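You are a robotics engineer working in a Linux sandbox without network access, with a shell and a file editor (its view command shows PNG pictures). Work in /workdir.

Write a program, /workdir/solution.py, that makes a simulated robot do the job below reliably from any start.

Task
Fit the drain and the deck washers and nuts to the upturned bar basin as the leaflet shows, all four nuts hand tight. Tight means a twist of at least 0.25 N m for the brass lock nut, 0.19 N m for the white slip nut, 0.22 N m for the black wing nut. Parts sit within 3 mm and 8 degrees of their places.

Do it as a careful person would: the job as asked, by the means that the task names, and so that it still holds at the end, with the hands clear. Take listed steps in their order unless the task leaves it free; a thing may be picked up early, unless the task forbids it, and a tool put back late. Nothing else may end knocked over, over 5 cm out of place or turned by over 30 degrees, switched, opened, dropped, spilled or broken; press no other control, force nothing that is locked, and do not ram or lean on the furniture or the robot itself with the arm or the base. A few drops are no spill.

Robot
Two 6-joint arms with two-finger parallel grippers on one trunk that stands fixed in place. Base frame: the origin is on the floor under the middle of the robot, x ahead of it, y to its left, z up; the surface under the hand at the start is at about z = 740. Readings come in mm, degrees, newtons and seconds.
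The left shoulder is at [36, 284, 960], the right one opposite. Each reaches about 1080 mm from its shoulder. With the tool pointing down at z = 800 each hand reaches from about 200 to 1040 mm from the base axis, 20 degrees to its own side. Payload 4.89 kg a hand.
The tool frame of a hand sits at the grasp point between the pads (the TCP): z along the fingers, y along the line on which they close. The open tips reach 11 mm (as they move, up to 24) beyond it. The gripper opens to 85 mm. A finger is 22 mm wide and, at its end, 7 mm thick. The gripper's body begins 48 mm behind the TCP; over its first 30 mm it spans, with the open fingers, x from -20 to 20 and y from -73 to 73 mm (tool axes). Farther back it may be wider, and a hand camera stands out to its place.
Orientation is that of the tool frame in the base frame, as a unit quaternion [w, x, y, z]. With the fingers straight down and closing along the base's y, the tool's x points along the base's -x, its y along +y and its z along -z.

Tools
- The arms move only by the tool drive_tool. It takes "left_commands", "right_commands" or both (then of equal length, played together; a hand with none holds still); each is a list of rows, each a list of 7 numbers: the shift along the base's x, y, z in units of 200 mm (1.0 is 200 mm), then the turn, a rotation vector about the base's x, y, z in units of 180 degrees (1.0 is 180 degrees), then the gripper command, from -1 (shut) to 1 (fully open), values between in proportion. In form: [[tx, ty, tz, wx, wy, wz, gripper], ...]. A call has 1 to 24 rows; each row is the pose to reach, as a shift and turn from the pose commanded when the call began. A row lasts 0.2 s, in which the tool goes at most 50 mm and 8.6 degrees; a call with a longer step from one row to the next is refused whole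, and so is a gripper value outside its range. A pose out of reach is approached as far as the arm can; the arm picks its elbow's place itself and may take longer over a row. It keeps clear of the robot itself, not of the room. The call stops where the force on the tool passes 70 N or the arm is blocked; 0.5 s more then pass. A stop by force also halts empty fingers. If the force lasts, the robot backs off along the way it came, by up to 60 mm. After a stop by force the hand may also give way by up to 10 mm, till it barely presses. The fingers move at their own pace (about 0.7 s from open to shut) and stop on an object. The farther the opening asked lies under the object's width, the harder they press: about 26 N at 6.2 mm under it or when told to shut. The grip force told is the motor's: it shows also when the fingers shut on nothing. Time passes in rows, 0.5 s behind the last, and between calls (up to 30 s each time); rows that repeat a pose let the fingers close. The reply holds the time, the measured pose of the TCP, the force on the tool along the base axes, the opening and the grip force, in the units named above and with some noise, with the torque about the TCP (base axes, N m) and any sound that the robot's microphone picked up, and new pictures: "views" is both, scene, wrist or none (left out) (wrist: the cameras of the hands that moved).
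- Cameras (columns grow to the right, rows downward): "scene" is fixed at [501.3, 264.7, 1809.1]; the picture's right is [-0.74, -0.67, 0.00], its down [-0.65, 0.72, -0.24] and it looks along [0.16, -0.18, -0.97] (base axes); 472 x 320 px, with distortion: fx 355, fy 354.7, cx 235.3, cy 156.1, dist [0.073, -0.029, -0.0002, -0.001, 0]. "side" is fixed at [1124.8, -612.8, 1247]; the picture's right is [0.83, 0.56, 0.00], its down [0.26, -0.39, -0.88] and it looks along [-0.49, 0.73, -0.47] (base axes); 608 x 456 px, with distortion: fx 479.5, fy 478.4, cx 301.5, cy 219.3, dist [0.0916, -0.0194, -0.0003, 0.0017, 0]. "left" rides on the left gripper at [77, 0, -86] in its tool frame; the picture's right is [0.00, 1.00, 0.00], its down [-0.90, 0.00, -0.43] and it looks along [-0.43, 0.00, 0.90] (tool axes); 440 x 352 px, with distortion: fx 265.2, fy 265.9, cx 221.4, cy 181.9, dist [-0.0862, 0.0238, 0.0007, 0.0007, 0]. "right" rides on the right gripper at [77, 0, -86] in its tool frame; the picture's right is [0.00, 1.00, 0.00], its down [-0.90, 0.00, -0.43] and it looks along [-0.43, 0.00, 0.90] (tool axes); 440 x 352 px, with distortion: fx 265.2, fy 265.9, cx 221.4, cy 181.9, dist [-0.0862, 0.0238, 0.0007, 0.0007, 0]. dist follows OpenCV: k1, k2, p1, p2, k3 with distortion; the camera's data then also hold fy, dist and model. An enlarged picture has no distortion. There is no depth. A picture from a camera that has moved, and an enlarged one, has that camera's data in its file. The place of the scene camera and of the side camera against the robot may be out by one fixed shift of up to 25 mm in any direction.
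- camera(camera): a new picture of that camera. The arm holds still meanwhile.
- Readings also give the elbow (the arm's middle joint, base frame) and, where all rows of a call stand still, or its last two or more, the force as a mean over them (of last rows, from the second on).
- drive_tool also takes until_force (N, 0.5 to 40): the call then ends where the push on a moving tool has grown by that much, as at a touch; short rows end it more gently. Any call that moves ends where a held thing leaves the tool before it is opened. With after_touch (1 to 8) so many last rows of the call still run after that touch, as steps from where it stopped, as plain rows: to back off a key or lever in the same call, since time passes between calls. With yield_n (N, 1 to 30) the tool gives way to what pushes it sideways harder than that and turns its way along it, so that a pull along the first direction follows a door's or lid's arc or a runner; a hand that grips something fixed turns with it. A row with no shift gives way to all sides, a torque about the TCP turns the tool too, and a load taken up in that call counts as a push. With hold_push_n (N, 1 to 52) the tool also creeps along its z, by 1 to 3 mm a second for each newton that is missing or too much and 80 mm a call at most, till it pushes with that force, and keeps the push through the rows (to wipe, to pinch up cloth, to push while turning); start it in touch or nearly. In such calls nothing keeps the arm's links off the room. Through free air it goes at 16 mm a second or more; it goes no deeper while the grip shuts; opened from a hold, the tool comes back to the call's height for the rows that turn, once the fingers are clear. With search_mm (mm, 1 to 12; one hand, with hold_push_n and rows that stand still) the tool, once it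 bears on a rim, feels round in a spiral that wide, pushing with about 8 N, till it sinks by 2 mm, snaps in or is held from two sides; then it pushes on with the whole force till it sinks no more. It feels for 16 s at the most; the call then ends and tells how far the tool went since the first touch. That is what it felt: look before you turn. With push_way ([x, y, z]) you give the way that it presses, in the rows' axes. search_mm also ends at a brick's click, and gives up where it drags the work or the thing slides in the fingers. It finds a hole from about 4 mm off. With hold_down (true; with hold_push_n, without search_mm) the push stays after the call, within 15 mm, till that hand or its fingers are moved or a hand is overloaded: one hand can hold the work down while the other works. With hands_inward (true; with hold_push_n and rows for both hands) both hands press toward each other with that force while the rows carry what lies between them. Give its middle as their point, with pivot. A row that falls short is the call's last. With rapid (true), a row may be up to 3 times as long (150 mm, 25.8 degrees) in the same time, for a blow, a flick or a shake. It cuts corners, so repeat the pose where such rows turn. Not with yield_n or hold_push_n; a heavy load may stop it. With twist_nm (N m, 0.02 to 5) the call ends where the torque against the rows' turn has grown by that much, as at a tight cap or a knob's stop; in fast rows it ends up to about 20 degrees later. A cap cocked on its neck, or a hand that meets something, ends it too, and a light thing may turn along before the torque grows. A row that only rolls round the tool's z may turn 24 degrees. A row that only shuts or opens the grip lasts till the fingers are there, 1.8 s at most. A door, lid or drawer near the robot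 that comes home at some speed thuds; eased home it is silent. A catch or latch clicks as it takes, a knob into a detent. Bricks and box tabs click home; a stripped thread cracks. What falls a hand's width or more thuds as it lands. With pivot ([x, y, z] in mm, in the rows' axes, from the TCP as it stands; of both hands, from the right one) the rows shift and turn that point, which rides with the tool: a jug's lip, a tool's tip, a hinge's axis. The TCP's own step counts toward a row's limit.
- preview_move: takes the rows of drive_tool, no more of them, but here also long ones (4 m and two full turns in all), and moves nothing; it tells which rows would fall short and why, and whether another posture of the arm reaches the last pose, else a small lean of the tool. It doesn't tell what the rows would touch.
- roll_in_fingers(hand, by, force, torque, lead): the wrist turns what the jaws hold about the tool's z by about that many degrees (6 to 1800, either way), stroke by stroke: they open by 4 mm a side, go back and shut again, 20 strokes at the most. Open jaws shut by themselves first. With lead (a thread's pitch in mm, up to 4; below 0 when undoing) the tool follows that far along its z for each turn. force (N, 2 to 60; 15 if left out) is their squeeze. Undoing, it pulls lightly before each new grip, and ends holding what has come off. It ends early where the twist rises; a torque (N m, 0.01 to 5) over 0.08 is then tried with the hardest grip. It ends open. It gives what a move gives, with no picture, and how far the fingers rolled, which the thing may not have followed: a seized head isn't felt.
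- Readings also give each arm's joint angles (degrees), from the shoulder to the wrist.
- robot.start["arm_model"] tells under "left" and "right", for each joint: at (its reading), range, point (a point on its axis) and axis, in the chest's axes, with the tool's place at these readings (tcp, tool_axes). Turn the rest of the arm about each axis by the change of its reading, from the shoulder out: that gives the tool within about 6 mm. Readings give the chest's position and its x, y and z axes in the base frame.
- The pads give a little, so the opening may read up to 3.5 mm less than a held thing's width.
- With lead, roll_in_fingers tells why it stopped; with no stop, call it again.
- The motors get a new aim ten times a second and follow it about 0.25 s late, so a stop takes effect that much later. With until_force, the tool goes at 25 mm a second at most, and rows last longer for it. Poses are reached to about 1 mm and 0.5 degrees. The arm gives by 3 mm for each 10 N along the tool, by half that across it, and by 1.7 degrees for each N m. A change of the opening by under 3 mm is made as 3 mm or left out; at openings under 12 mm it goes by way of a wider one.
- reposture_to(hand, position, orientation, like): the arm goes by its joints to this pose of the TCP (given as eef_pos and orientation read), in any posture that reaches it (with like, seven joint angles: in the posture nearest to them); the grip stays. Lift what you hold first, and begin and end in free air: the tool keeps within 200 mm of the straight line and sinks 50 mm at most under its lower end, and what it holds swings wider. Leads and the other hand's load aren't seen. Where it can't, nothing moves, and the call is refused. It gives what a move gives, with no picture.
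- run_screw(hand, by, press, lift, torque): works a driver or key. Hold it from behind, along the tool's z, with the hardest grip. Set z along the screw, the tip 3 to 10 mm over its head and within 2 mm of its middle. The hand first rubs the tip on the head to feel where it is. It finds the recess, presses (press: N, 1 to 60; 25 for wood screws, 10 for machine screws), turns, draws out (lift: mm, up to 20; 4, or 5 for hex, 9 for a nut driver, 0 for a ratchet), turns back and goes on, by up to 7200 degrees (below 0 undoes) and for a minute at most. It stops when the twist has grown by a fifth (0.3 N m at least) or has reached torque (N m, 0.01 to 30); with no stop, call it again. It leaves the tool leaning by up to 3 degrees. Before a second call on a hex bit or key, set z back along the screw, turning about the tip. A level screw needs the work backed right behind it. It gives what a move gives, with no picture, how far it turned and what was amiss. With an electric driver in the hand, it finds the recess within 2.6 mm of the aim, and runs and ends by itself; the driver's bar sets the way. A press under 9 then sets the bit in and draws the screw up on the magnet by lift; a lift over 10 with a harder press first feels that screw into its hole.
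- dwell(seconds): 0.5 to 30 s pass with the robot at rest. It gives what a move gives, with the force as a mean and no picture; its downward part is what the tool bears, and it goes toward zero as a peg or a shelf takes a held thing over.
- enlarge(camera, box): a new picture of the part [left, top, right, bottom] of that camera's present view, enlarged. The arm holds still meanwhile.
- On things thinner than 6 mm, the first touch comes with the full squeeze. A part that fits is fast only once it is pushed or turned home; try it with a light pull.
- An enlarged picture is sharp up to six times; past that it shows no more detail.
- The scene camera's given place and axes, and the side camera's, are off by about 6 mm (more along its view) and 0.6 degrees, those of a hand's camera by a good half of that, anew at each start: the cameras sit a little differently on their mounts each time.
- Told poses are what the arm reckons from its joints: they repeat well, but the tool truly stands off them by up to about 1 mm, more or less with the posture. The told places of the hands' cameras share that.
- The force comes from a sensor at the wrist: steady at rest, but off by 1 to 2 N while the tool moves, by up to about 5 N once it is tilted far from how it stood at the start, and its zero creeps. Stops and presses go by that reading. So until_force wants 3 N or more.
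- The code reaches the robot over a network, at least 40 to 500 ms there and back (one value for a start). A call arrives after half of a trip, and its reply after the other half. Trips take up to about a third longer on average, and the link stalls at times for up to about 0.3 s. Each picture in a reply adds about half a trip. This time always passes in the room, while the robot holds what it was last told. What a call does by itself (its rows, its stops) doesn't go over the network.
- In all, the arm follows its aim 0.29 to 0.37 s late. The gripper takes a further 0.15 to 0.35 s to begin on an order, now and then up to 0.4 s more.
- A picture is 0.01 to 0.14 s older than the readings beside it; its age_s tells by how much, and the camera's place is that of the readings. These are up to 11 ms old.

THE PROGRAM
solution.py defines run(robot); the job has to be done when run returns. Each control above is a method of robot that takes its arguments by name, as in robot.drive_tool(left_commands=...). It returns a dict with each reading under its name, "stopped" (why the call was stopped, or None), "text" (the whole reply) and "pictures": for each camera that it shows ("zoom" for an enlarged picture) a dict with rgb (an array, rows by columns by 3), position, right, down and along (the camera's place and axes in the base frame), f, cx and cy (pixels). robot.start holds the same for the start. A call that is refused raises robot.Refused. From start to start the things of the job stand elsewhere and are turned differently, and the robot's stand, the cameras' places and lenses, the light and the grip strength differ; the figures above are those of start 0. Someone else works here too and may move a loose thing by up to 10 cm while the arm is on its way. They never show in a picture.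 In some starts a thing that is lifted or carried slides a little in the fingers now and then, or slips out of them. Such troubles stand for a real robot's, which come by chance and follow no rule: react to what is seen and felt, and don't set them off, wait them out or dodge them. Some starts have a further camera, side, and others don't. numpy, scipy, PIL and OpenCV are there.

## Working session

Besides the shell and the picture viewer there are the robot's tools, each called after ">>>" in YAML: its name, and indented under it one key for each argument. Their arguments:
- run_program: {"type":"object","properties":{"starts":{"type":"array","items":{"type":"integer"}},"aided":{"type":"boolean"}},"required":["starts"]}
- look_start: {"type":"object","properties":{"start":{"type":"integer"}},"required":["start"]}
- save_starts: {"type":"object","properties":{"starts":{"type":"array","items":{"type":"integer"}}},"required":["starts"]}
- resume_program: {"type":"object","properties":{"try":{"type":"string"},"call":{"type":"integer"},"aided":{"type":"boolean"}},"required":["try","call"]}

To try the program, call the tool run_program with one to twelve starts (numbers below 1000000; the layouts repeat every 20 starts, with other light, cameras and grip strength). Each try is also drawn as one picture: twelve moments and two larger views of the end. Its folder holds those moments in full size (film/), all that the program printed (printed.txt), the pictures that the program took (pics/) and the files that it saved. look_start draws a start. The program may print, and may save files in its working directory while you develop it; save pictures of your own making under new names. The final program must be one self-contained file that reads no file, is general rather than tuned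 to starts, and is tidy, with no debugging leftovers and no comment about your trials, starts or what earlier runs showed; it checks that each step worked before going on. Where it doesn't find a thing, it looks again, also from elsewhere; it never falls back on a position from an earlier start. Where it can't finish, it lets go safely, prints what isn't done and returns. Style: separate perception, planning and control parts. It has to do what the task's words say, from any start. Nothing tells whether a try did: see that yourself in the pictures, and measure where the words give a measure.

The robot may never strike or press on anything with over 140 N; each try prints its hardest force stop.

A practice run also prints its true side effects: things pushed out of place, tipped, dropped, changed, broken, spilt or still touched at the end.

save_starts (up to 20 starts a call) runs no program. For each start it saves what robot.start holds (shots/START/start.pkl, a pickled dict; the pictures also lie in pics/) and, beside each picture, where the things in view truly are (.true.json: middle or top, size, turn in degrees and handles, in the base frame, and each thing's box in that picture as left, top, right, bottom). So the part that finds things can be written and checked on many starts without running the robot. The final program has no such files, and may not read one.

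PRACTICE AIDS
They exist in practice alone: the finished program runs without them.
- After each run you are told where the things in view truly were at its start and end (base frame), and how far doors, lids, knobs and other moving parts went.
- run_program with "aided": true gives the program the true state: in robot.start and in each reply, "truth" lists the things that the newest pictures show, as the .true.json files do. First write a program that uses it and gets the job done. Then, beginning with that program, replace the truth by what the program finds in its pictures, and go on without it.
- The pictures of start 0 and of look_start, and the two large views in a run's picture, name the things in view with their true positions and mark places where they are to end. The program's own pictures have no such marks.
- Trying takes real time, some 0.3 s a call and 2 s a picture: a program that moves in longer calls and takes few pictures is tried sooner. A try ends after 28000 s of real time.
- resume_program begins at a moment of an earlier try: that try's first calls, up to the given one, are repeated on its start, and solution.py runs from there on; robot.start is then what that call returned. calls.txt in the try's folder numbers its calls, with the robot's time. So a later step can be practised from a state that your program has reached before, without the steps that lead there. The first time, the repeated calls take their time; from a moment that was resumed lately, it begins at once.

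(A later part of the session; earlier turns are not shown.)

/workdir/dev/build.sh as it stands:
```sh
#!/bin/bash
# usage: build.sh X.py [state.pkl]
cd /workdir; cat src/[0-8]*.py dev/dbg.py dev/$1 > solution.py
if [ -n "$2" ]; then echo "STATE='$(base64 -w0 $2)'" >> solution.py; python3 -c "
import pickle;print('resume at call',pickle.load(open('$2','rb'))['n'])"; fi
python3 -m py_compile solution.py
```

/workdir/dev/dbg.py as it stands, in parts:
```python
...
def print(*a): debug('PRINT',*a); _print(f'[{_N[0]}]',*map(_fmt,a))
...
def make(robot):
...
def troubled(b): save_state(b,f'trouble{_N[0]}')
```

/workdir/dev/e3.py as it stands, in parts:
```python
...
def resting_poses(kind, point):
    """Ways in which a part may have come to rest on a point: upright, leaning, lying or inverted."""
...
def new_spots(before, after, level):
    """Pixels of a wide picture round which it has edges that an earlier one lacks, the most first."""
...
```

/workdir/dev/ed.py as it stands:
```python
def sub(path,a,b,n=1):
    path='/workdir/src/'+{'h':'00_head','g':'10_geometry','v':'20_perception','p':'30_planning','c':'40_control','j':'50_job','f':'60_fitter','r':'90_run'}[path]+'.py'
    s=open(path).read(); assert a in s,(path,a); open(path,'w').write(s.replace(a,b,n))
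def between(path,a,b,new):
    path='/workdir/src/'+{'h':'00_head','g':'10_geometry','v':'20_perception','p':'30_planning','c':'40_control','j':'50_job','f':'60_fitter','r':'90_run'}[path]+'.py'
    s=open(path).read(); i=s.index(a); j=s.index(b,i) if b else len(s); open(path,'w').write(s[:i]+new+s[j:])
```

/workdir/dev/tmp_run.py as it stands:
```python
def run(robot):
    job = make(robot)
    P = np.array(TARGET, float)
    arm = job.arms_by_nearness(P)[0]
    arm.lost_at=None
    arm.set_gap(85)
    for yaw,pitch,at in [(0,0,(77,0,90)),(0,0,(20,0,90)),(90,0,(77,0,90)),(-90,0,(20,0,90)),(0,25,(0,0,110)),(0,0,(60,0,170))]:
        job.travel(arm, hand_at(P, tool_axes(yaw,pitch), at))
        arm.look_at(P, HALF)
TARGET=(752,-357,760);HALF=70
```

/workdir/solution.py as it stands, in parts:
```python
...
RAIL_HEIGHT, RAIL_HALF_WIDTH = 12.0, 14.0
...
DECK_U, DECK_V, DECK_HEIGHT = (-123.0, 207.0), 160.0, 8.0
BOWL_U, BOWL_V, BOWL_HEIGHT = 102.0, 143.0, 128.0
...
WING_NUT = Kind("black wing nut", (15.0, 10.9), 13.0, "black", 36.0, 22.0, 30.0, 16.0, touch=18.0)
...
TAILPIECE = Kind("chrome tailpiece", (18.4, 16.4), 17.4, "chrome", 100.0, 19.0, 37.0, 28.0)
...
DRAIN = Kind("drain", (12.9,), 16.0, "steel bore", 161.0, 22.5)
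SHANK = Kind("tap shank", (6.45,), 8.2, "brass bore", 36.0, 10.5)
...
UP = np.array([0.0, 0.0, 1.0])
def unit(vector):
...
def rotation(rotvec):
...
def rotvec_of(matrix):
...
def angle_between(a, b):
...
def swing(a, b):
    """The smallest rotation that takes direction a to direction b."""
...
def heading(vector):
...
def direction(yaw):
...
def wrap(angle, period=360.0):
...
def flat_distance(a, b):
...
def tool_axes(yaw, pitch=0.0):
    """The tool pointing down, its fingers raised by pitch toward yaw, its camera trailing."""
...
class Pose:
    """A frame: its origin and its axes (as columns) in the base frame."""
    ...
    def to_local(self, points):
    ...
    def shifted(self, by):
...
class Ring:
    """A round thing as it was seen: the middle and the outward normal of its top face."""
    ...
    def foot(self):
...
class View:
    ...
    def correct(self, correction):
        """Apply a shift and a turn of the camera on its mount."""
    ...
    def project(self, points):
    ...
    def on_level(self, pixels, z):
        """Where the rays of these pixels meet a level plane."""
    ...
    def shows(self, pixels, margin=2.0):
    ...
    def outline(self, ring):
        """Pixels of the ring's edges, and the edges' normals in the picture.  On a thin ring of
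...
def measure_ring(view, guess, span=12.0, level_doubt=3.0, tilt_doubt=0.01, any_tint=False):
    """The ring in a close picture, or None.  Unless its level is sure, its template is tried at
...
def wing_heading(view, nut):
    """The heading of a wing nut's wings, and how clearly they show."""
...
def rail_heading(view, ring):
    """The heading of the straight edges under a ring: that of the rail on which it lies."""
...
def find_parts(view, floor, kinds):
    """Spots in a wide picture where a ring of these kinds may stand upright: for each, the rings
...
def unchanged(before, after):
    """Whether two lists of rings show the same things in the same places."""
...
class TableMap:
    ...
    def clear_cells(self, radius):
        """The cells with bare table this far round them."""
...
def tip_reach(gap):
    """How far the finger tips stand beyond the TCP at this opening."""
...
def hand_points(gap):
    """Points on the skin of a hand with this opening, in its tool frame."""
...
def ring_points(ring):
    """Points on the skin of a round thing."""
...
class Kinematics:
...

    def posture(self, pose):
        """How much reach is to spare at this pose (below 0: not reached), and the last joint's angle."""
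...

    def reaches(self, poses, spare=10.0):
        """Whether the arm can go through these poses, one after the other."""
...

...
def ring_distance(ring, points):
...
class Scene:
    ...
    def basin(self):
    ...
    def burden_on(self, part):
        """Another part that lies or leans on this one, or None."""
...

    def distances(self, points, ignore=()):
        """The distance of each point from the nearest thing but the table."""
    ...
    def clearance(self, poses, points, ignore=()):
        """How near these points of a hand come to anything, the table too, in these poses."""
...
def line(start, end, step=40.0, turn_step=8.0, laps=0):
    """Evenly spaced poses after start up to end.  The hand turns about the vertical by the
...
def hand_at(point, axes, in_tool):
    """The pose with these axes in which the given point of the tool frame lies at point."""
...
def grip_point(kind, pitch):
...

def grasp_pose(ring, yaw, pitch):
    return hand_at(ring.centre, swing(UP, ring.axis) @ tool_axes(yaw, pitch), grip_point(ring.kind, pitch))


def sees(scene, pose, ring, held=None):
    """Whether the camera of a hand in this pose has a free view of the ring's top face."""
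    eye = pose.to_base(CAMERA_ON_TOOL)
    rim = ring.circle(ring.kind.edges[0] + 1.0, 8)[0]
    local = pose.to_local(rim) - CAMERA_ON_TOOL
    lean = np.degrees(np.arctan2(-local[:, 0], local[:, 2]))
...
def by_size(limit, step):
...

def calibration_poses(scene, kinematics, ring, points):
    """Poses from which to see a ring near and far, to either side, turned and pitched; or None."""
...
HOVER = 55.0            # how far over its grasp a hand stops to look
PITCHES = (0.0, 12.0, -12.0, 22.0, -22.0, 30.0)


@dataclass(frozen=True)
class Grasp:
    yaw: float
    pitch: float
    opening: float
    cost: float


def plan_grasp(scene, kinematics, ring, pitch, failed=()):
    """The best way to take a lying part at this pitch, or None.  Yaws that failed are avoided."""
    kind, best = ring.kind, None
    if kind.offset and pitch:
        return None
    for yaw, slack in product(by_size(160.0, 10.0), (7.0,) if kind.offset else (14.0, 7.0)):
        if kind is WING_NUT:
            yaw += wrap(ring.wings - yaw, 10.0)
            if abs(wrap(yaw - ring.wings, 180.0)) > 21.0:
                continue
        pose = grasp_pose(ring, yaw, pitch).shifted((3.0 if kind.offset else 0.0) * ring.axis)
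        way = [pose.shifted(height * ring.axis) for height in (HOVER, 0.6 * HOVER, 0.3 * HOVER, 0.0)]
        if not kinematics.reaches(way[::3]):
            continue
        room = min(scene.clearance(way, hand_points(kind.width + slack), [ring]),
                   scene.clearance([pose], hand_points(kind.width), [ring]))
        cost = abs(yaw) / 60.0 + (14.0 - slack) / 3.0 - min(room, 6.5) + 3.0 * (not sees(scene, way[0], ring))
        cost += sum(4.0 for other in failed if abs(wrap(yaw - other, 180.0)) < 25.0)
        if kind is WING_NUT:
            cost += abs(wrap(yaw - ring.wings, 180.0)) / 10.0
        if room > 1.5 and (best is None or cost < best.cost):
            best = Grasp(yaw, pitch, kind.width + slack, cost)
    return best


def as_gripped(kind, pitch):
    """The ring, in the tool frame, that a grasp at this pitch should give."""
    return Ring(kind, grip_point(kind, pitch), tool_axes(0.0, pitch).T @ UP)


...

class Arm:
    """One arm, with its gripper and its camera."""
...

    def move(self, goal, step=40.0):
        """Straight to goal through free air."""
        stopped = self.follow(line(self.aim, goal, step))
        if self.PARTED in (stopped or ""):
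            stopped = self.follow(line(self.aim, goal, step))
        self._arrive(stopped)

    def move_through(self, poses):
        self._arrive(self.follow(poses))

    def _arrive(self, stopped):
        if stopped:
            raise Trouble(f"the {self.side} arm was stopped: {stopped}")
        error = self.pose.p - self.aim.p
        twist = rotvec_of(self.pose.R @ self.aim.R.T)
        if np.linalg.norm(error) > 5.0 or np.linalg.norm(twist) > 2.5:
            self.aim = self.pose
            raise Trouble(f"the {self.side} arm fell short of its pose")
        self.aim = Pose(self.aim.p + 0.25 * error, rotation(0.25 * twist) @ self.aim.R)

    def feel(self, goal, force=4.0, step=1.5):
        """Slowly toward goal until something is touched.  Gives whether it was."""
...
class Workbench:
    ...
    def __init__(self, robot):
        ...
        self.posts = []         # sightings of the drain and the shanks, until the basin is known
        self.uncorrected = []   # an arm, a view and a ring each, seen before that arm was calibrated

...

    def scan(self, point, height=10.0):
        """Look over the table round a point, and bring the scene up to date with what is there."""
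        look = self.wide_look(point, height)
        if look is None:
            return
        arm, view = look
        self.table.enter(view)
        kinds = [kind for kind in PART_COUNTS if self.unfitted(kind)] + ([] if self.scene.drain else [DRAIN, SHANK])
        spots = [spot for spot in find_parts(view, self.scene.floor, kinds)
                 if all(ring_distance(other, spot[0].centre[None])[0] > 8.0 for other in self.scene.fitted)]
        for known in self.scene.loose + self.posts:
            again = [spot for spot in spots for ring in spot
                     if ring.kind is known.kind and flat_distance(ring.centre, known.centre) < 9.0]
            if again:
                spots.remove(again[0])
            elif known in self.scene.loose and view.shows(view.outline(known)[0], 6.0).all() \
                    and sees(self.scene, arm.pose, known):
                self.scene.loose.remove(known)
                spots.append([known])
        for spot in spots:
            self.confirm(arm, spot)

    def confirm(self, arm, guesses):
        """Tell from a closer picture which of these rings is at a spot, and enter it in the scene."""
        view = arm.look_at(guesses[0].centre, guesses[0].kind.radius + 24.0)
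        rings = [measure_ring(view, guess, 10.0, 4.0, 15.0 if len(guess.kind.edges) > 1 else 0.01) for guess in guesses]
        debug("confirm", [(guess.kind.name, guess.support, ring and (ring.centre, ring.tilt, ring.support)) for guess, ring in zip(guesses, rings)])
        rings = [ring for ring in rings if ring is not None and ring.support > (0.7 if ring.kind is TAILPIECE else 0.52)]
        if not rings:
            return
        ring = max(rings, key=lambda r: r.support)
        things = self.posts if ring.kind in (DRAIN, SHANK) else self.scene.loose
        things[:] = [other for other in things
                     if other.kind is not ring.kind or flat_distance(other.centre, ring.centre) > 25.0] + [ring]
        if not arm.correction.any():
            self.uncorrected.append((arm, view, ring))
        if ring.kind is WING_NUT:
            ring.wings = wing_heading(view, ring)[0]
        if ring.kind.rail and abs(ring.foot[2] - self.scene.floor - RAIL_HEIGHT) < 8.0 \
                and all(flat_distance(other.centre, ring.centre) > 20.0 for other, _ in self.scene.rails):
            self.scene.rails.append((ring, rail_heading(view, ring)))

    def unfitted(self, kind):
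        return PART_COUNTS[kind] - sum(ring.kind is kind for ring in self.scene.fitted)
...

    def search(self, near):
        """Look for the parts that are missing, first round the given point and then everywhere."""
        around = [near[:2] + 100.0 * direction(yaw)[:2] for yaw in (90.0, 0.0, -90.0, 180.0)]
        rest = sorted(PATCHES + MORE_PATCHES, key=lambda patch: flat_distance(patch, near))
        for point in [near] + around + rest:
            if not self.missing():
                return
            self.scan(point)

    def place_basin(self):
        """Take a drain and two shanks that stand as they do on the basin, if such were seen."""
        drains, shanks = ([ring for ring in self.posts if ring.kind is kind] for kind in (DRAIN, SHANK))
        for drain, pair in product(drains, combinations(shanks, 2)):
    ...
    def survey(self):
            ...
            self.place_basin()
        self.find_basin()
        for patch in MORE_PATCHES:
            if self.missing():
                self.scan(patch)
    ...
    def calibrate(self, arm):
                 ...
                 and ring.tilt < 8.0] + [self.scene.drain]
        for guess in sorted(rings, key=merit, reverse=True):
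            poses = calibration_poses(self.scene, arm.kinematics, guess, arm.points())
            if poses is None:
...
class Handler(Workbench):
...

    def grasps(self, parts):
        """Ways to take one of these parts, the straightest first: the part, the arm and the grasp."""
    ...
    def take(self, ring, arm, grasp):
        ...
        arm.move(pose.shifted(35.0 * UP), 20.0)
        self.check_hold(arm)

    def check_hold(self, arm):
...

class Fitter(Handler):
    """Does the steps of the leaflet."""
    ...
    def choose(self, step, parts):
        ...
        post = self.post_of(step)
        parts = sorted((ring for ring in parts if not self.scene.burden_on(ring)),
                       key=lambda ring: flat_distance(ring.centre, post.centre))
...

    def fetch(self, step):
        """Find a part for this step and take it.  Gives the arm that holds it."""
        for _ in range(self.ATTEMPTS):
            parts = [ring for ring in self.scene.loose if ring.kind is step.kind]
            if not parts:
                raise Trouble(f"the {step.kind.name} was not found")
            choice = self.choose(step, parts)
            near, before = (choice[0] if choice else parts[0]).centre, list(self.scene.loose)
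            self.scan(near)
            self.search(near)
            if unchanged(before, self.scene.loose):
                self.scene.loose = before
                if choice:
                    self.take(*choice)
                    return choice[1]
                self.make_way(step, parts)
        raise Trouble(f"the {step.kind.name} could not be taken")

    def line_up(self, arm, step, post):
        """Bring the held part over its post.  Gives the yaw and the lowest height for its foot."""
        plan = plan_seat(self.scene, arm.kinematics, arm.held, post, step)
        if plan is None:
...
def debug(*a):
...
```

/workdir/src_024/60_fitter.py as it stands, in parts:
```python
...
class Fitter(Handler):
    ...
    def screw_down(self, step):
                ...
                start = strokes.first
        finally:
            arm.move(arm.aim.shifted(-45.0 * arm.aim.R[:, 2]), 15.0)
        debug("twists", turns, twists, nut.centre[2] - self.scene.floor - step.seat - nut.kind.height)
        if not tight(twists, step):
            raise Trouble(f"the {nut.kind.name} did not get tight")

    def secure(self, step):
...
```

```bash
cd /workdir/dev && cat > e4.py <<'E'
from ed import *
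# ---- planning
between('p','    def posture(self, pose):','    def reaches(self','''    def wrist(self, pose):
        """The middles of the last two wrist joints and the axis of the elbow; or None where the
        arm is too near to a singular posture."""
        last = pose.p - self.hand_length * pose.R[:, 2]
        out = flat_distance(last, self.base)
        if out < 200.0:
            return None
        across = direction(heading(last - self.base) - np.degrees(np.arcsin(self.side_offset / out)) + 90.0)
        link = self.wrist_sign * np.cross(pose.R[:, 2], across)
        return None if np.linalg.norm(link) < 0.35 else (last, last - self.wrist_length * unit(link), across)

    def posture(self, pose):
        """How much reach is to spare at this pose (below 0: not reached), and the last joint's angle."""
        joints = self.wrist(pose)
        if joints is None:
            return -1.0, 0.0
        last, before, across = joints
        span = np.linalg.norm(np.cross(before - self.base, across))
        link = (last - before) @ pose.R
        roll = np.degrees(np.arctan2(link[1], -link[0]))
        return min(self.length - span, span - 200.0), wrap(self.roll_zero + self.roll_sign * roll)

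    def wrist_is_clear(self, scene, pose):
        """Whether the housings of the wrist keep off everything at this pose, which it reaches."""
        last, before, across = self.wrist(pose)
        middles = np.array([last, before, before - self.side_offset * across])
        return min(scene.distances(middles).min(), middles[:, 2].min() - scene.floor) > 65.0

''')
sub('p','''    def distances(self, points, ignore=()):''','''    def ground(self, point):
        """The place under a point at which a falling part comes to rest: on the bowl, deck or table."""
        u, v, _ = self.basin.to_local(point) if self.drain else (np.inf, np.inf, 0.0)
        height = (BOWL_HEIGHT if abs(u) < BOWL_U - 15.0 and abs(v) < BOWL_V - 15.0 else
                  DECK_HEIGHT if DECK_U[0] < u < DECK_U[1] and abs(v) < DECK_V else 0.0)
        return np.r_[point[:2], self.floor + height]

    def ground_seen(self, view, pixel):
        """The place on the bowl, deck or table that a pixel shows."""
        high, low = (view.on_level([pixel], self.floor + level + 10.0)[0] for level in (BOWL_HEIGHT, 0.0))
        return self.ground(high if self.ground(high)[2] > self.floor + DECK_HEIGHT else low)

    def may_hold(self, ring):
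        """Whether a loose part can be there: not in the air, in the basin or in a fitted part."""
        over = ring_points(ring)[:, 2].min() - self.ground(ring.middle)[2]
        return -12.0 < over < 35.0 and all(ring_distance(other, ring.middle[None])[0] > 8.0 for other in self.fitted)

    def distances(self, points, ignore=()):''')
between('p','def grasp_pose(','def sees(','''def grasp_pose(ring, yaw, pitch):
    """A toppled part is taken about its middle, the others under their top face."""
    if ring.toppled:
        return hand_at(ring.centre - 0.45 * ring.kind.height * ring.axis, tool_axes(yaw, pitch),
                       (tip_reach(ring.kind.width) - 8.0) * UP)
    return hand_at(ring.centre, swing(UP, ring.axis) @ tool_axes(yaw, pitch), grip_point(ring.kind, pitch))


''')
between('p','def calibration_poses(','HOVER = ','''def calibration_poses(scene, kinematics, ring, points, leeway):
    """Poses from which to see a ring near and far, to either side, turned and pitched; or None.
    Each may be higher than wanted by up to leeway."""
    wanted = [(0, 0, (0, 0, 200)), (0, 0, (60, 55, 95)), (0, 0, (60, -55, 95)), (0, 24, (0, 0, 80)),
              (0, 0, (0, 0, 60)), (80, 0, (0, 0, 60)), (-80, 0, (0, 0, 60))]
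    poses = []
    for yaw, pitch, at in wanted:
        options = (hand_at(ring.centre, tool_axes(yaw + turn, pitch), at + higher * UP)
                   for higher, turn in product(np.arange(0.0, leeway + 1.0, 30.0), (0.0, 25.0, -25.0)))
        poses.append(next((pose for pose in options if kinematics.reaches([pose]) and sees(scene, pose, ring)
                           and scene.clearance([pose], points) > 25.0), None))
        if poses[-1] is None:
            return None
    return poses


def looking_poses(scene, kinematics, ring, points, yaws, places=((20.0, 0.0, 65.0), (20.0, 0.0, 110.0))):
    """Poses from which the camera sees a ring from close by, at one of these places in the tool frame."""
    for pitch, place, yaw in product((0.0, 15.0, 30.0, 45.0), places, yaws):
        pose = hand_at(ring.centre, tool_axes(yaw, pitch), place)
        if kinematics.reaches([pose]) and sees(scene, pose, ring) and scene.clearance([pose], points) > 20.0:
            yield pose


''')
between('p','PITCHES = (0.0, 12.0, -12.0','def as_gripped','''PITCHES = (0.0, 12.0, -12.0, 22.0, -22.0, 30.0)
TIPPING_PITCHES = (45.0, -45.0, 0.0)    # taken at one slant and put down at the other, a part makes a quarter turn


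@dataclass(frozen=True)
class Grasp:
    yaw: float
    pitch: float
    opening: float
    shallow: float      # how far short of their usual depth the fingers may meet what the part lies on
    cost: float


def approach(ring):
    """The direction from which the fingers come down on a part."""
    return UP if ring.toppled else ring.axis


def grasp_yaws(ring, pitch):
    """The yaws at which a part can be taken, each with a cost.  The hand leans toward the top of a
    lying part, and an upright wing nut is taken between its wings."""
    if ring.toppled and not ring.inverted:
        return [(wrap(heading(ring.axis) + turn), 0.0) for turn, sign in ((180.0, 1), (0.0, -1)) if sign * pitch >= 0]
    if ring.kind.wings and not ring.toppled:
        return [(wrap(ring.wings + half + off), abs(off) / 10.0) for half in (0.0, 180.0) for off in by_size(20.0, 10.0)]
    return [(yaw, 0.0) for yaw in by_size(160.0, 10.0)]


def plan_grasp(scene, kinematics, ring, pitch, failed=()):
    """The best way to take a loose part at this pitch, or None.  Yaws that failed are avoided."""
    kind, best = ring.kind, None
    if kind.offset and pitch:
        return None
    slacks = (28.0, 20.0, 14.0) if ring.toppled else (7.0,) if kind.offset else (14.0, 7.0)
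    thin = kind.depth - kind.height + 1.5
    shallows = (0.0, 4.0) if ring.toppled else (3.0,) if kind.offset else (0.0, thin) if thin > 0 else (0.0,)
    for (yaw, dislike), slack, shallow in product(grasp_yaws(ring, pitch), slacks, shallows):
        pose = grasp_pose(ring, yaw, pitch).shifted(shallow * approach(ring))
        way = [pose.shifted(height * approach(ring)) for height in (HOVER, 0.6 * HOVER, 0.3 * HOVER, 0.0)]
        if not kinematics.reaches(way[::3]) or not kinematics.wrist_is_clear(scene, pose):
            continue
        room = min(scene.clearance(way, hand_points(kind.width + slack), [ring]),
                   scene.clearance([pose], hand_points(kind.width), [ring]))
        cost = (dislike + abs(yaw) / 60.0 + (slacks[0] - slack) / 3.0 + 2.0 * shallow - min(room, 6.5)
                + 3.0 * (not sees(scene, way[0], ring))
                + sum(4.0 for other in failed if abs(wrap(yaw - other, 180.0)) < 25.0))
        if room > 1.5 and (best is None or cost < best.cost):
            best = Grasp(yaw, pitch, kind.width + slack, shallow, cost)
    return best


def set_down_poses(scene, kinematics, held, points, place):
    """Ways to put a held part on a place, each the ring as it then rests and the hand's pose.  It
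    goes down upright if its top points toward the wrist at all, and else on its side."""
    upright = held.axis[2] < -0.4
    turned = swing(held.axis, -UP if upright else unit(held.axis * [1, 1, 0]))
    for yaw in by_size(150.0, 50.0):
        axes = tool_axes(yaw) @ turned
        ring = resting(held.kind, place, axes @ held.axis)
        pose = hand_at(ring.centre, axes, held.centre)
        if kinematics.reaches([pose, pose.shifted(60.0 * UP)], 30.0) and kinematics.wrist_is_clear(scene, pose) \\
                and scene.clearance([pose.shifted(12.0 * UP)], points) > 10.0:
            yield ring, pose


''')
# ---- control
between('c','    def move(self, goal, step=40.0):','    def feel(','''    def move(self, goal, step=40.0):
        """Straight to goal through free air."""
        try:
            self.move_through(line(self.aim, goal, step))
        except Shortfall:
            self.move_through(line(self.aim, goal, step))

    def move_through(self, poses):
        stopped = self.follow(poses)
        if stopped and self.PARTED not in stopped:
            raise Trouble(f"the {self.side} arm was stopped: {stopped}")
        error = self.pose.p - self.aim.p
        twist = rotvec_of(self.pose.R @ self.aim.R.T)
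        if stopped or np.linalg.norm(error) > 5.0 or np.linalg.norm(twist) > 2.5:
            self.aim = self.pose
            raise Shortfall(f"the {self.side} arm fell short of its pose")
        self.aim = Pose(self.aim.p + 0.25 * error, rotation(0.25 * twist) @ self.aim.R)

''')
sub('c','''class Arm:''','''class Shortfall(Trouble):
    """A move ended early though nothing was in its way."""


class Arm:''')
# ---- workbench
sub('j','''        self.uncorrected = []''','''        self.glances = {}       # the first wide picture of each point that was scanned
        self.uncorrected = []''')
between('j','    def scan(self','    def unfitted(self','''    def scan(self, point, height=10.0):
        """Look over the table round a point, and bring the scene up to date with what is there."""
        look = self.wide_look(point, height)
        if look is None:
            return
        arm, view = look
        scene = self.scene
        self.table.enter(view)
        kinds = [kind for kind in PART_COUNTS if self.unfitted(kind)] + ([] if scene.drain else [DRAIN, SHANK])
        spots = [spot for spot in find_parts(view, scene.floor, kinds)
                 if all(ring_distance(other, spot[0].centre[None])[0] > 8.0 for other in scene.fitted)]
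        for known in scene.loose + self.posts:
            again = [spot for spot in spots for ring in spot
                     if ring.kind is known.kind and flat_distance(ring.centre, known.centre) < 9.0]
            if again and known.tilt < 8.0 and known.support > 0.6:
                spots.remove(again[0])
            elif known in scene.loose and not known.toppled and view.shows(view.outline(known)[0], 6.0).all() \\
                    and sees(scene, arm.pose, known):
                scene.loose.remove(known)
                spots += [] if again else [[known]]
        for spot in spots:
            self.confirm(arm, spot)
        earlier = self.glances.setdefault(tuple(point[:2]), view)
        if earlier is not view and np.linalg.norm(earlier.told.p - view.told.p) < 15.0:
            earlier.correct(arm.correction)
            self.inspect_changes(earlier, view)

    def confirm(self, arm, guesses):
        """Tell from a closer picture which of these rings is at a spot, and enter it in the scene."""
        view = arm.look_at(guesses[0].centre, guesses[0].kind.radius + 24.0)
        rings = [measure_ring(view, guess, 10.0, 4.0, 15.0 if len(guess.kind.edges) > 1 else 0.01) for guess in guesses]
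        rings = [ring for ring in rings if ring is not None]
        if not any(ring.support > 0.8 and ring.tilt < 8.0 for ring in rings):
            place = self.scene.ground(guesses[0].middle) + 6.0 * UP
            askew = [match_poses(view, resting_poses(guess.kind, place), 18.0) for guess in guesses if guess.kind in PART_COUNTS]
            rings += [ring for ring in askew if ring is not None and ring.support > 0.62]
        debug("confirm", [(guess.kind.name, guess.support) for guess in guesses], [(ring.kind.name, ring.centre, ring.tilt, ring.support) for ring in rings])
        self.enter(arm, view, [ring for ring in rings if ring.support > (0.7 if ring.kind is TAILPIECE else 0.55)])

    def enter(self, arm, view, rings):
        """Enter in the scene the clearest of the rings that a thing in this view may be.  Gives it, or None."""
        rings = [ring for ring in rings if ring.kind not in PART_COUNTS or self.scene.may_hold(ring)]
        if not rings:
            return None
        ring = max(rings, key=lambda r: r.support)
        things = self.scene.loose if ring.kind in PART_COUNTS else self.posts
        things[:] = [other for other in things
                     if other.kind is not ring.kind or flat_distance(other.middle, ring.middle) > 25.0] + [ring]
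        if not arm.correction.any():
            self.uncorrected.append((arm, view, ring))
        if ring.kind.wings and not ring.toppled:
            ring.wings = wing_heading(view, ring)[0]
        if ring.kind.rail and not self.scene.fitted and abs(ring.foot[2] - self.scene.floor - RAIL_HEIGHT) < 10.0 \\
                and all(flat_distance(other.centre, ring.centre) > 20.0 for other, _ in self.scene.rails):
            self.scene.rails.append((ring, rail_heading(view, ring)))
        return ring

    def inspect_changes(self, before, after):
        """While a part is missing, look at what has newly turned up between two wide pictures."""
        known = [after.project(ring.middle) for ring in self.scene.loose + self.scene.fitted]
        pixels = new_spots(before, after, self.scene.floor + 10.0) if self.missing() else []
        for pixel in [pixel for pixel in pixels if all(np.linalg.norm(pixel - other) > 18.0 for other in known)][:3]:
            if self.missing():
                self.inspect(self.scene.ground_seen(after, pixel), self.missing(), by_size(150.0, 50.0))

    def inspect(self, place, kinds, yaws):
        """Look straight down on a place for a part of these kinds, however it may lie.  Gives it, or None."""
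        mark = Ring(SHANK, place + 20.0 * UP)
        for arm in self.arms_by_nearness(place):
            for pose in looking_poses(self.scene, arm.kinematics, mark, arm.points(), yaws, [(55.0, 0.0, 150.0)]):
                self.travel(arm, pose)
                view = arm.look_at(mark.centre, 30.0 + max(max(kind.radius, kind.height / 2) for kind in kinds))
                rings = [match_poses(view, resting_poses(kind, place + rise * UP), 35.0)
                         for kind, rise in product(kinds, (0.0, RAIL_HEIGHT))]
                rings = [ring for ring in rings if ring is not None]
                debug("inspect", place, [(ring.kind.name, ring.middle, ring.tilt, heading(ring.axis), ring.support) for ring in rings])
                rings = [ring for ring in rings if ring.support > (0.28 if ring.toppled else 0.55)]
                return self.enter(arm, view, [flange_last(view, ring) if ring.kind is TAILPIECE and ring.toppled
                                              and not ring.inverted else ring for ring in rings])
        return None

''')
between('j','    def search(self, near):','    def place_basin(','''    def search(self, near):
        """Look for the parts that are missing, first round the given point and then everywhere."""
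        def nearest(points):
            return sorted(points, key=lambda point: flat_distance(point, near))

        around = [near[:2] + 100.0 * direction(yaw)[:2] for yaw in (90.0, 0.0, -90.0, 180.0)]
        for point in nearest(self.glances)[:3] + nearest(PATCHES)[:3] + around + nearest(PATCHES)[3:] + nearest(MORE_PATCHES):
            if not self.missing():
                return
            self.scan(point)

''')
sub('j','''        self.find_basin()
''','''        self.find_basin()
        self.scene.loose = [ring for ring in self.scene.loose if self.scene.may_hold(ring)]
''')
sub('j','''        for guess in sorted(rings, key=merit, reverse=True):
            poses = calibration_poses(self.scene, arm.kinematics, guess, arm.points())''','''        for leeway, guess in product((0.0, 30.0, 90.0), sorted(rings, key=merit, reverse=True)):
            poses = calibration_poses(self.scene, arm.kinematics, guess, arm.points(), leeway)''')
sub('j','''                    if ring.kind is WING_NUT:
                        seen.wings''','''                    if ring.kind.wings:
                        seen.wings''')
# ---- handler
between('f','    def grasps(self, parts):','class Fitter','''    def grasps(self, parts, pitches=PITCHES):
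        """Ways to take one of these parts, by the order of the pitches: the part, the arm and the grasp."""
        for pitch, ring in product(pitches, parts):
            for arm in self.arms_by_nearness(ring.centre):
                grasp = plan_grasp(self.scene, arm.kinematics, ring, pitch, self.failed_yaws[ring.kind])
                if grasp:
                    yield ring, arm, grasp

    def take(self, ring, arm, grasp):
        """Look at a part from close by, grip it and lift it."""
        kind = ring.kind
        arm.set_gap(grasp.opening)
        self.travel(arm, grasp_pose(ring, grasp.yaw, grasp.pitch).shifted(HOVER * approach(ring)))
        self.failed_yaws[kind].append(grasp.yaw)
        self.scene.loose.remove(ring)
        arm.lost_at = ring.middle
        if not ring.toppled:
            seen = measure_ring(arm.look_at(ring.centre, kind.radius + 16.0), ring, 12.0, 2.0, 10.0)
            debug("hover", kind.name, arm.side, grasp.yaw, grasp.pitch, grasp.shallow, ring.centre, seen and (seen.centre, seen.tilt, seen.support))
            if seen is None:
                raise Trouble(f"the {kind.name} is not where it was")
            ring = Ring(kind, seen.centre, seen.axis if seen.tilt > 4.0 else UP)
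        pose = grasp_pose(ring, grasp.yaw, grasp.pitch)
        try:
            self.close_on(arm, ring, pose, grasp)
        except Trouble:
            arm.set_gap(grasp.opening)
            arm.move(pose.shifted(HOVER * approach(ring)), 15.0)
            raise
        arm.lost_at = None
        self.failed_yaws[kind].clear()

    def close_on(self, arm, ring, pose, grasp):
        """Lower the open fingers round a part by feel, grip it, and see that it comes up with them."""
        kind, way = ring.kind, approach(ring)
        arm.move(pose.shifted((HOVER if ring.toppled else 32.0) * way))
        bottom = pose.shifted((-2.5 if kind.offset else 0.0) * way)
        met = arm.feel(pose.shifted((5.0 + grasp.shallow) * way), 5.0, 4.0) or arm.feel(bottom, 3.0, 1.0)
        show(arm, f"down {met} {(arm.pose.p - pose.p) @ way:.1f}")
        if met and (arm.pose.p - pose.p) @ way > max(2.0, grasp.shallow - 1.0):
            raise Trouble(f"the fingers met something on their way to the {kind.name}")
        arm.set_gap(kind.width - 8.0)
        if not arm.grips(kind):
            raise Trouble(f"the fingers missed the {kind.name}")
        arm.held = Ring(kind, arm.pose.to_local(ring.centre), ring.axis @ arm.pose.R)
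        arm.move(pose.shifted(35.0 * UP), 20.0)
        if not ring.toppled and not self.check_hold(arm):
            arm.feel(pose, 3.5, 2.5)
            self.let_go(arm)
            raise Trouble(f"the {kind.name} did not sit well in the fingers")

    def check_hold(self, arm):
        """Measure how the part sits in the fingers.  Gives whether it showed there."""
        kind = arm.held.kind
        view = arm.look_at(arm.holding().centre, kind.radius + 12.0)
        seen = measure_ring(view, arm.holding(), 8.0, 2.0, 8.0, any_tint=True)
        debug("held", seen and (arm.pose.to_local(seen.centre) - arm.held.centre, angle_between(seen.axis, arm.holding().axis), seen.support), "gap", arm.gap)
        if seen is not None:
            arm.held = Ring(kind, arm.pose.to_local(seen.centre), seen.axis @ arm.pose.R)
        return seen is not None

    def let_go(self, arm):
        ring, arm.held = arm.held, None
        arm.set_gap(max(arm.gap, ring.kind.width) + 9.0)

    def suitable(self, ring, suits):
        """Whether a part may be left so: a toppled one must be free to be tipped up."""
        return any(self.grasps([ring], TIPPING_PITCHES[:2])) if ring.toppled else suits(ring)

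    def put_down(self, arm, suits=lambda ring: True):
        """Put the held part on a bare place of the table that suits."""
        kind, here = arm.held.kind, arm.pose.p
        size = max(kind.radius, kind.height / 2)
        places = self.table.clear_cells(size + 22.0)
        places = places[self.scene.distances(places + 6.0 * UP) > size + 45.0]
        ways = (way for place in sorted(places, key=lambda place: flat_distance(place, here) + abs(place[0] - 650.0))[::3]
                for way in set_down_poses(self.scene, arm.kinematics, arm.held, arm.points(), place))
        ring, pose = next((way for way in ways if self.suitable(way[0], suits)), (None, None))
        if ring is None:
            raise Trouble(f"there is no room to put the {kind.name} down")
        self.travel(arm, pose.shifted(30.0 * UP))
        arm.feel(pose.shifted(12.0 * UP), 4.0, 4.0) or arm.feel(pose.shifted(-8.0 * UP), 3.5, 1.25)
        show(arm, f"put {ring.middle} {ring.tilt:.0f} {arm.pose.p[2] - pose.p[2]:.1f}")
        self.let_go(arm)
        self.scene.loose.append(ring)
        arm.move(arm.aim.shifted((25.0 + size) * UP), 20.0)

    def move_aside(self, ring, suits=lambda ring: True):
        """Take a part to a free place.  A toppled one is tipped by a quarter turn on the way, if
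        there is room for that."""
        if ring.toppled:
            self.scene.loose.remove(ring)
            across = [wrap(heading(ring.axis) + turn) for turn in (90.0, -90.0, 0.0, 180.0)]
            seen = self.inspect(self.scene.ground(ring.middle), [ring.kind], across)
            if seen is None or not seen.toppled:
                return
            ring = seen
        for choice in self.grasps([ring], TIPPING_PITCHES if ring.toppled else PITCHES):
            debug("aside", ring.kind.name, ring.middle, ring.tilt, choice[1].side, choice[2])
            self.take(*choice)
            self.put_down(choice[1], suits)
            return
        raise Trouble(f"no way was found to take the {ring.kind.name}")


''')
sub('f','if not self.scene.burden_on(ring)),','if not ring.toppled and not self.scene.burden_on(ring)),')
between('f','    def fetch(self, step):','    def line_up(','''    def fetch(self, step):
        """Find a part for this step and take it.  Gives the arm that holds it."""
        def parts():
            return [ring for ring in self.scene.loose if ring.kind is step.kind]

        near = self.post_of(step).centre
        for _ in range(self.ATTEMPTS):
            self.search(near)
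            if not parts():
                raise Trouble(f"the {step.kind.name} was not found")
            near, before = (self.choose(step, parts()) or parts())[0].middle, list(self.scene.loose)
            self.scan(near)
            if unchanged(before, self.scene.loose):
                choice = self.choose(step, parts())
                if choice:
                    self.take(*choice)
                    return choice[1]
                self.make_way(step, parts())
        raise Trouble(f"the {step.kind.name} could not be taken")

''')
sub('f','''        self.check_hold(arm)
        arm.move(over_post(self.scene, arm.held, post, step.entry + 18.0, yaw))''','''        if not self.check_hold(arm):
            self.put_down(arm)
            raise Trouble(f"the {step.kind.name} has shifted in the fingers")
        arm.move(over_post(self.scene, arm.held, post, step.entry + 18.0, yaw))''')
E
python3 e4.py && cd .. && dev/build.sh full.py && python3 -m pyflakes solution.py 2>&1 | head
```

```text
python3.13: No module named pyflakes
```

```bash
cd /workdir/dev && cat > e5.py <<'E'
from ed import *
sub('j','''        if not arm.correction.any():
            self.uncorrected.append((arm, view, ring))
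        if ring.kind.wings and not ring.toppled:
            ring.wings = wing_heading(view, ring)[0]
        if ring.kind.rail and not self.scene.fitted and abs(ring.foot[2] - self.scene.floor - RAIL_HEIGHT) < 10.0 \\
                and all(flat_distance(other.centre, ring.centre) > 20.0 for other, _ in self.scene.rails):
            self.scene.rails.append((ring, rail_heading(view, ring)))
        return ring
''','''        if ring.kind.wings and not ring.toppled:
            ring.wings = wing_heading(view, ring)[0]
        if not arm.correction.any():
            self.uncorrected.append((arm, view, ring))
            if ring.kind.rail and all(flat_distance(other.centre, ring.centre) > 20.0 for other, _ in self.scene.rails):
                self.scene.rails.append((ring, rail_heading(view, ring)))
        return ring
''')
sub('f','''        except Trouble:
            arm.set_gap(grasp.opening)
            arm.move(pose.shifted(HOVER * approach(ring)), 15.0)
            raise
        arm.lost_at = None
''','''        finally:
            if arm.held is None:
                arm.set_gap(grasp.opening)
                arm.move(pose.shifted(HOVER * approach(ring)), 15.0)
        arm.lost_at = None
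''')
sub('f','''            self.search(near)
            if not parts():
                raise Trouble(f"the {step.kind.name} was not found")
            near, before = (self.choose(step, parts()) or parts())[0].middle, list(self.scene.loose)
            self.scan(near)
            if unchanged(before, self.scene.loose):
                choice = self.choose(step, parts())
                if choice:
                    self.take(*choice)
                    return choice[1]
                self.make_way(step, parts())
''','''            if not parts():
                self.search(near)
            if not parts():
                raise Trouble(f"the {step.kind.name} was not found")
            near, before = (self.choose(step, parts()) or parts())[0].middle, list(self.scene.loose)
            self.scan(near)
            if not unchanged(before, self.scene.loose):
                self.search(near)
            elif choice := self.choose(step, parts()):
                self.take(*choice)
                return choice[1]
            else:
                self.make_way(step, parts())
''')
E
python3 e5.py; cat > drop.py <<'E'
import dataclasses, random
def where(job,kind,tag):
    r=job.arms[0].robot; r.camera(camera='scene')
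    debug('TRUTH',tag,[(np.array(t['centre']),t.get('tilt')) for t in r.last.get('truth',[]) if t['name']==kind.name])
def drop(job,arm,step,rng):
    post=job.post_of(step); plan=plan_seat(job.scene,arm.kinematics,arm.held,post,step)
    goal=sighting_pose(job.scene,arm.kinematics,arm.held,post,step,plan[0])
    route=plan_route(job.scene,arm.kinematics,arm.aim,goal,arm.points())
    poses,last=[],arm.aim
    for corner,laps in route[:2]:
        if laps or not last.near(corner): poses+=line(last,corner,laps=laps)+[corner]
        last=corner
    poses=poses[:24]; k=min(len(poses)-1,rng.randint(1,6)); poses=poses[:k+4]
    rows=[[*((p.p-arm.aim.p)/200.),*(rotvec_of(p.R@arm.aim.R.T)/180.),2*min(85,(arm.asked_gap if i<k else arm.gap+8))/85-1] for i,p in enumerate(poses)]
    kind=arm.held.kind
    arm._read(arm.robot.drive_tool(**{arm.side+'_commands':np.array(rows).tolist()}))
    arm.aim=arm.pose if arm.reply['stopped'] else poses[-1]; arm.asked_gap=min(85,arm.gap)
    arm.held=None; arm.lost_at=arm.pose.p; arm.rest(1.5)
    job.park(arm); where(job,kind,f'dropped {kind.name} row {k}')
def get(job,step):
    for _ in range(4):
        try:
            job.recover()
            holder=next((a for a in job.arms if a.held is not None),None)
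            if holder: job.put_down(holder)
            return job.fetch(step)
        except Trouble as t:
            debug('TROUBLE',t); troubled(job)
            if 'not found' in str(t): break
    return None
def run(robot):
    job=make(robot); rng=random.Random(int(robot.start['left_eef_pos'][0]*10))
    job.survey()
    for arm in job.arms: job.calibrate(arm)
    res=[]
    for i,times in PLAN(rng):
        step=LEAFLET[i]
        if step.post not in (SHANK,DRAIN): step=dataclasses.replace(step,post=DRAIN,entry=173.,carry=167.,seat=165.)
        keep=None
        if PART_COUNTS[step.kind]==2:
            same=[r for r in job.scene.loose if r.kind is step.kind]
            if len(same)<2: continue
        arm=get(job,step); marks=''
        if arm is None: res.append(f'{i}:cannot'); continue
        if PART_COUNTS[step.kind]==2:
            keep=next(r for r in job.scene.loose if r.kind is step.kind); job.scene.loose.remove(keep); job.scene.fitted.append(keep)
        for _ in range(times):
            try: drop(job,arm,step,rng)
            except Trouble as t: debug('TROUBLE in drop',t)
            arm=get(job,step); marks+='+' if arm else '-'
            debug('RESULT',step.kind.name,bool(arm))
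            if arm is None:
                where(job,step.kind,'failed'); job.scene.loose=[r for r in job.scene.loose if r.kind is not step.kind or job.scene.fitted.append(r)]
                if job.missing(): job.scene.fitted.append(Ring(step.kind,np.array([0,0,0.])))
                break
        res.append(f'{i}:{marks}')
        if arm is not None:
            try: job.put_down(arm)
            except Trouble as t: debug('TROUBLE',t)
        if keep: job.scene.fitted.remove(keep); job.scene.loose.append(keep)
    print(*res)
E
cp drop.py tmp_run.py; echo "PLAN=lambda rng:[(2,2),(8,2),(rng.choice([0,5]),1),(rng.choice([6,7,9]),1)]" >> tmp_run.py; ./build.sh tmp_run.py
```

```text
(no output)
```

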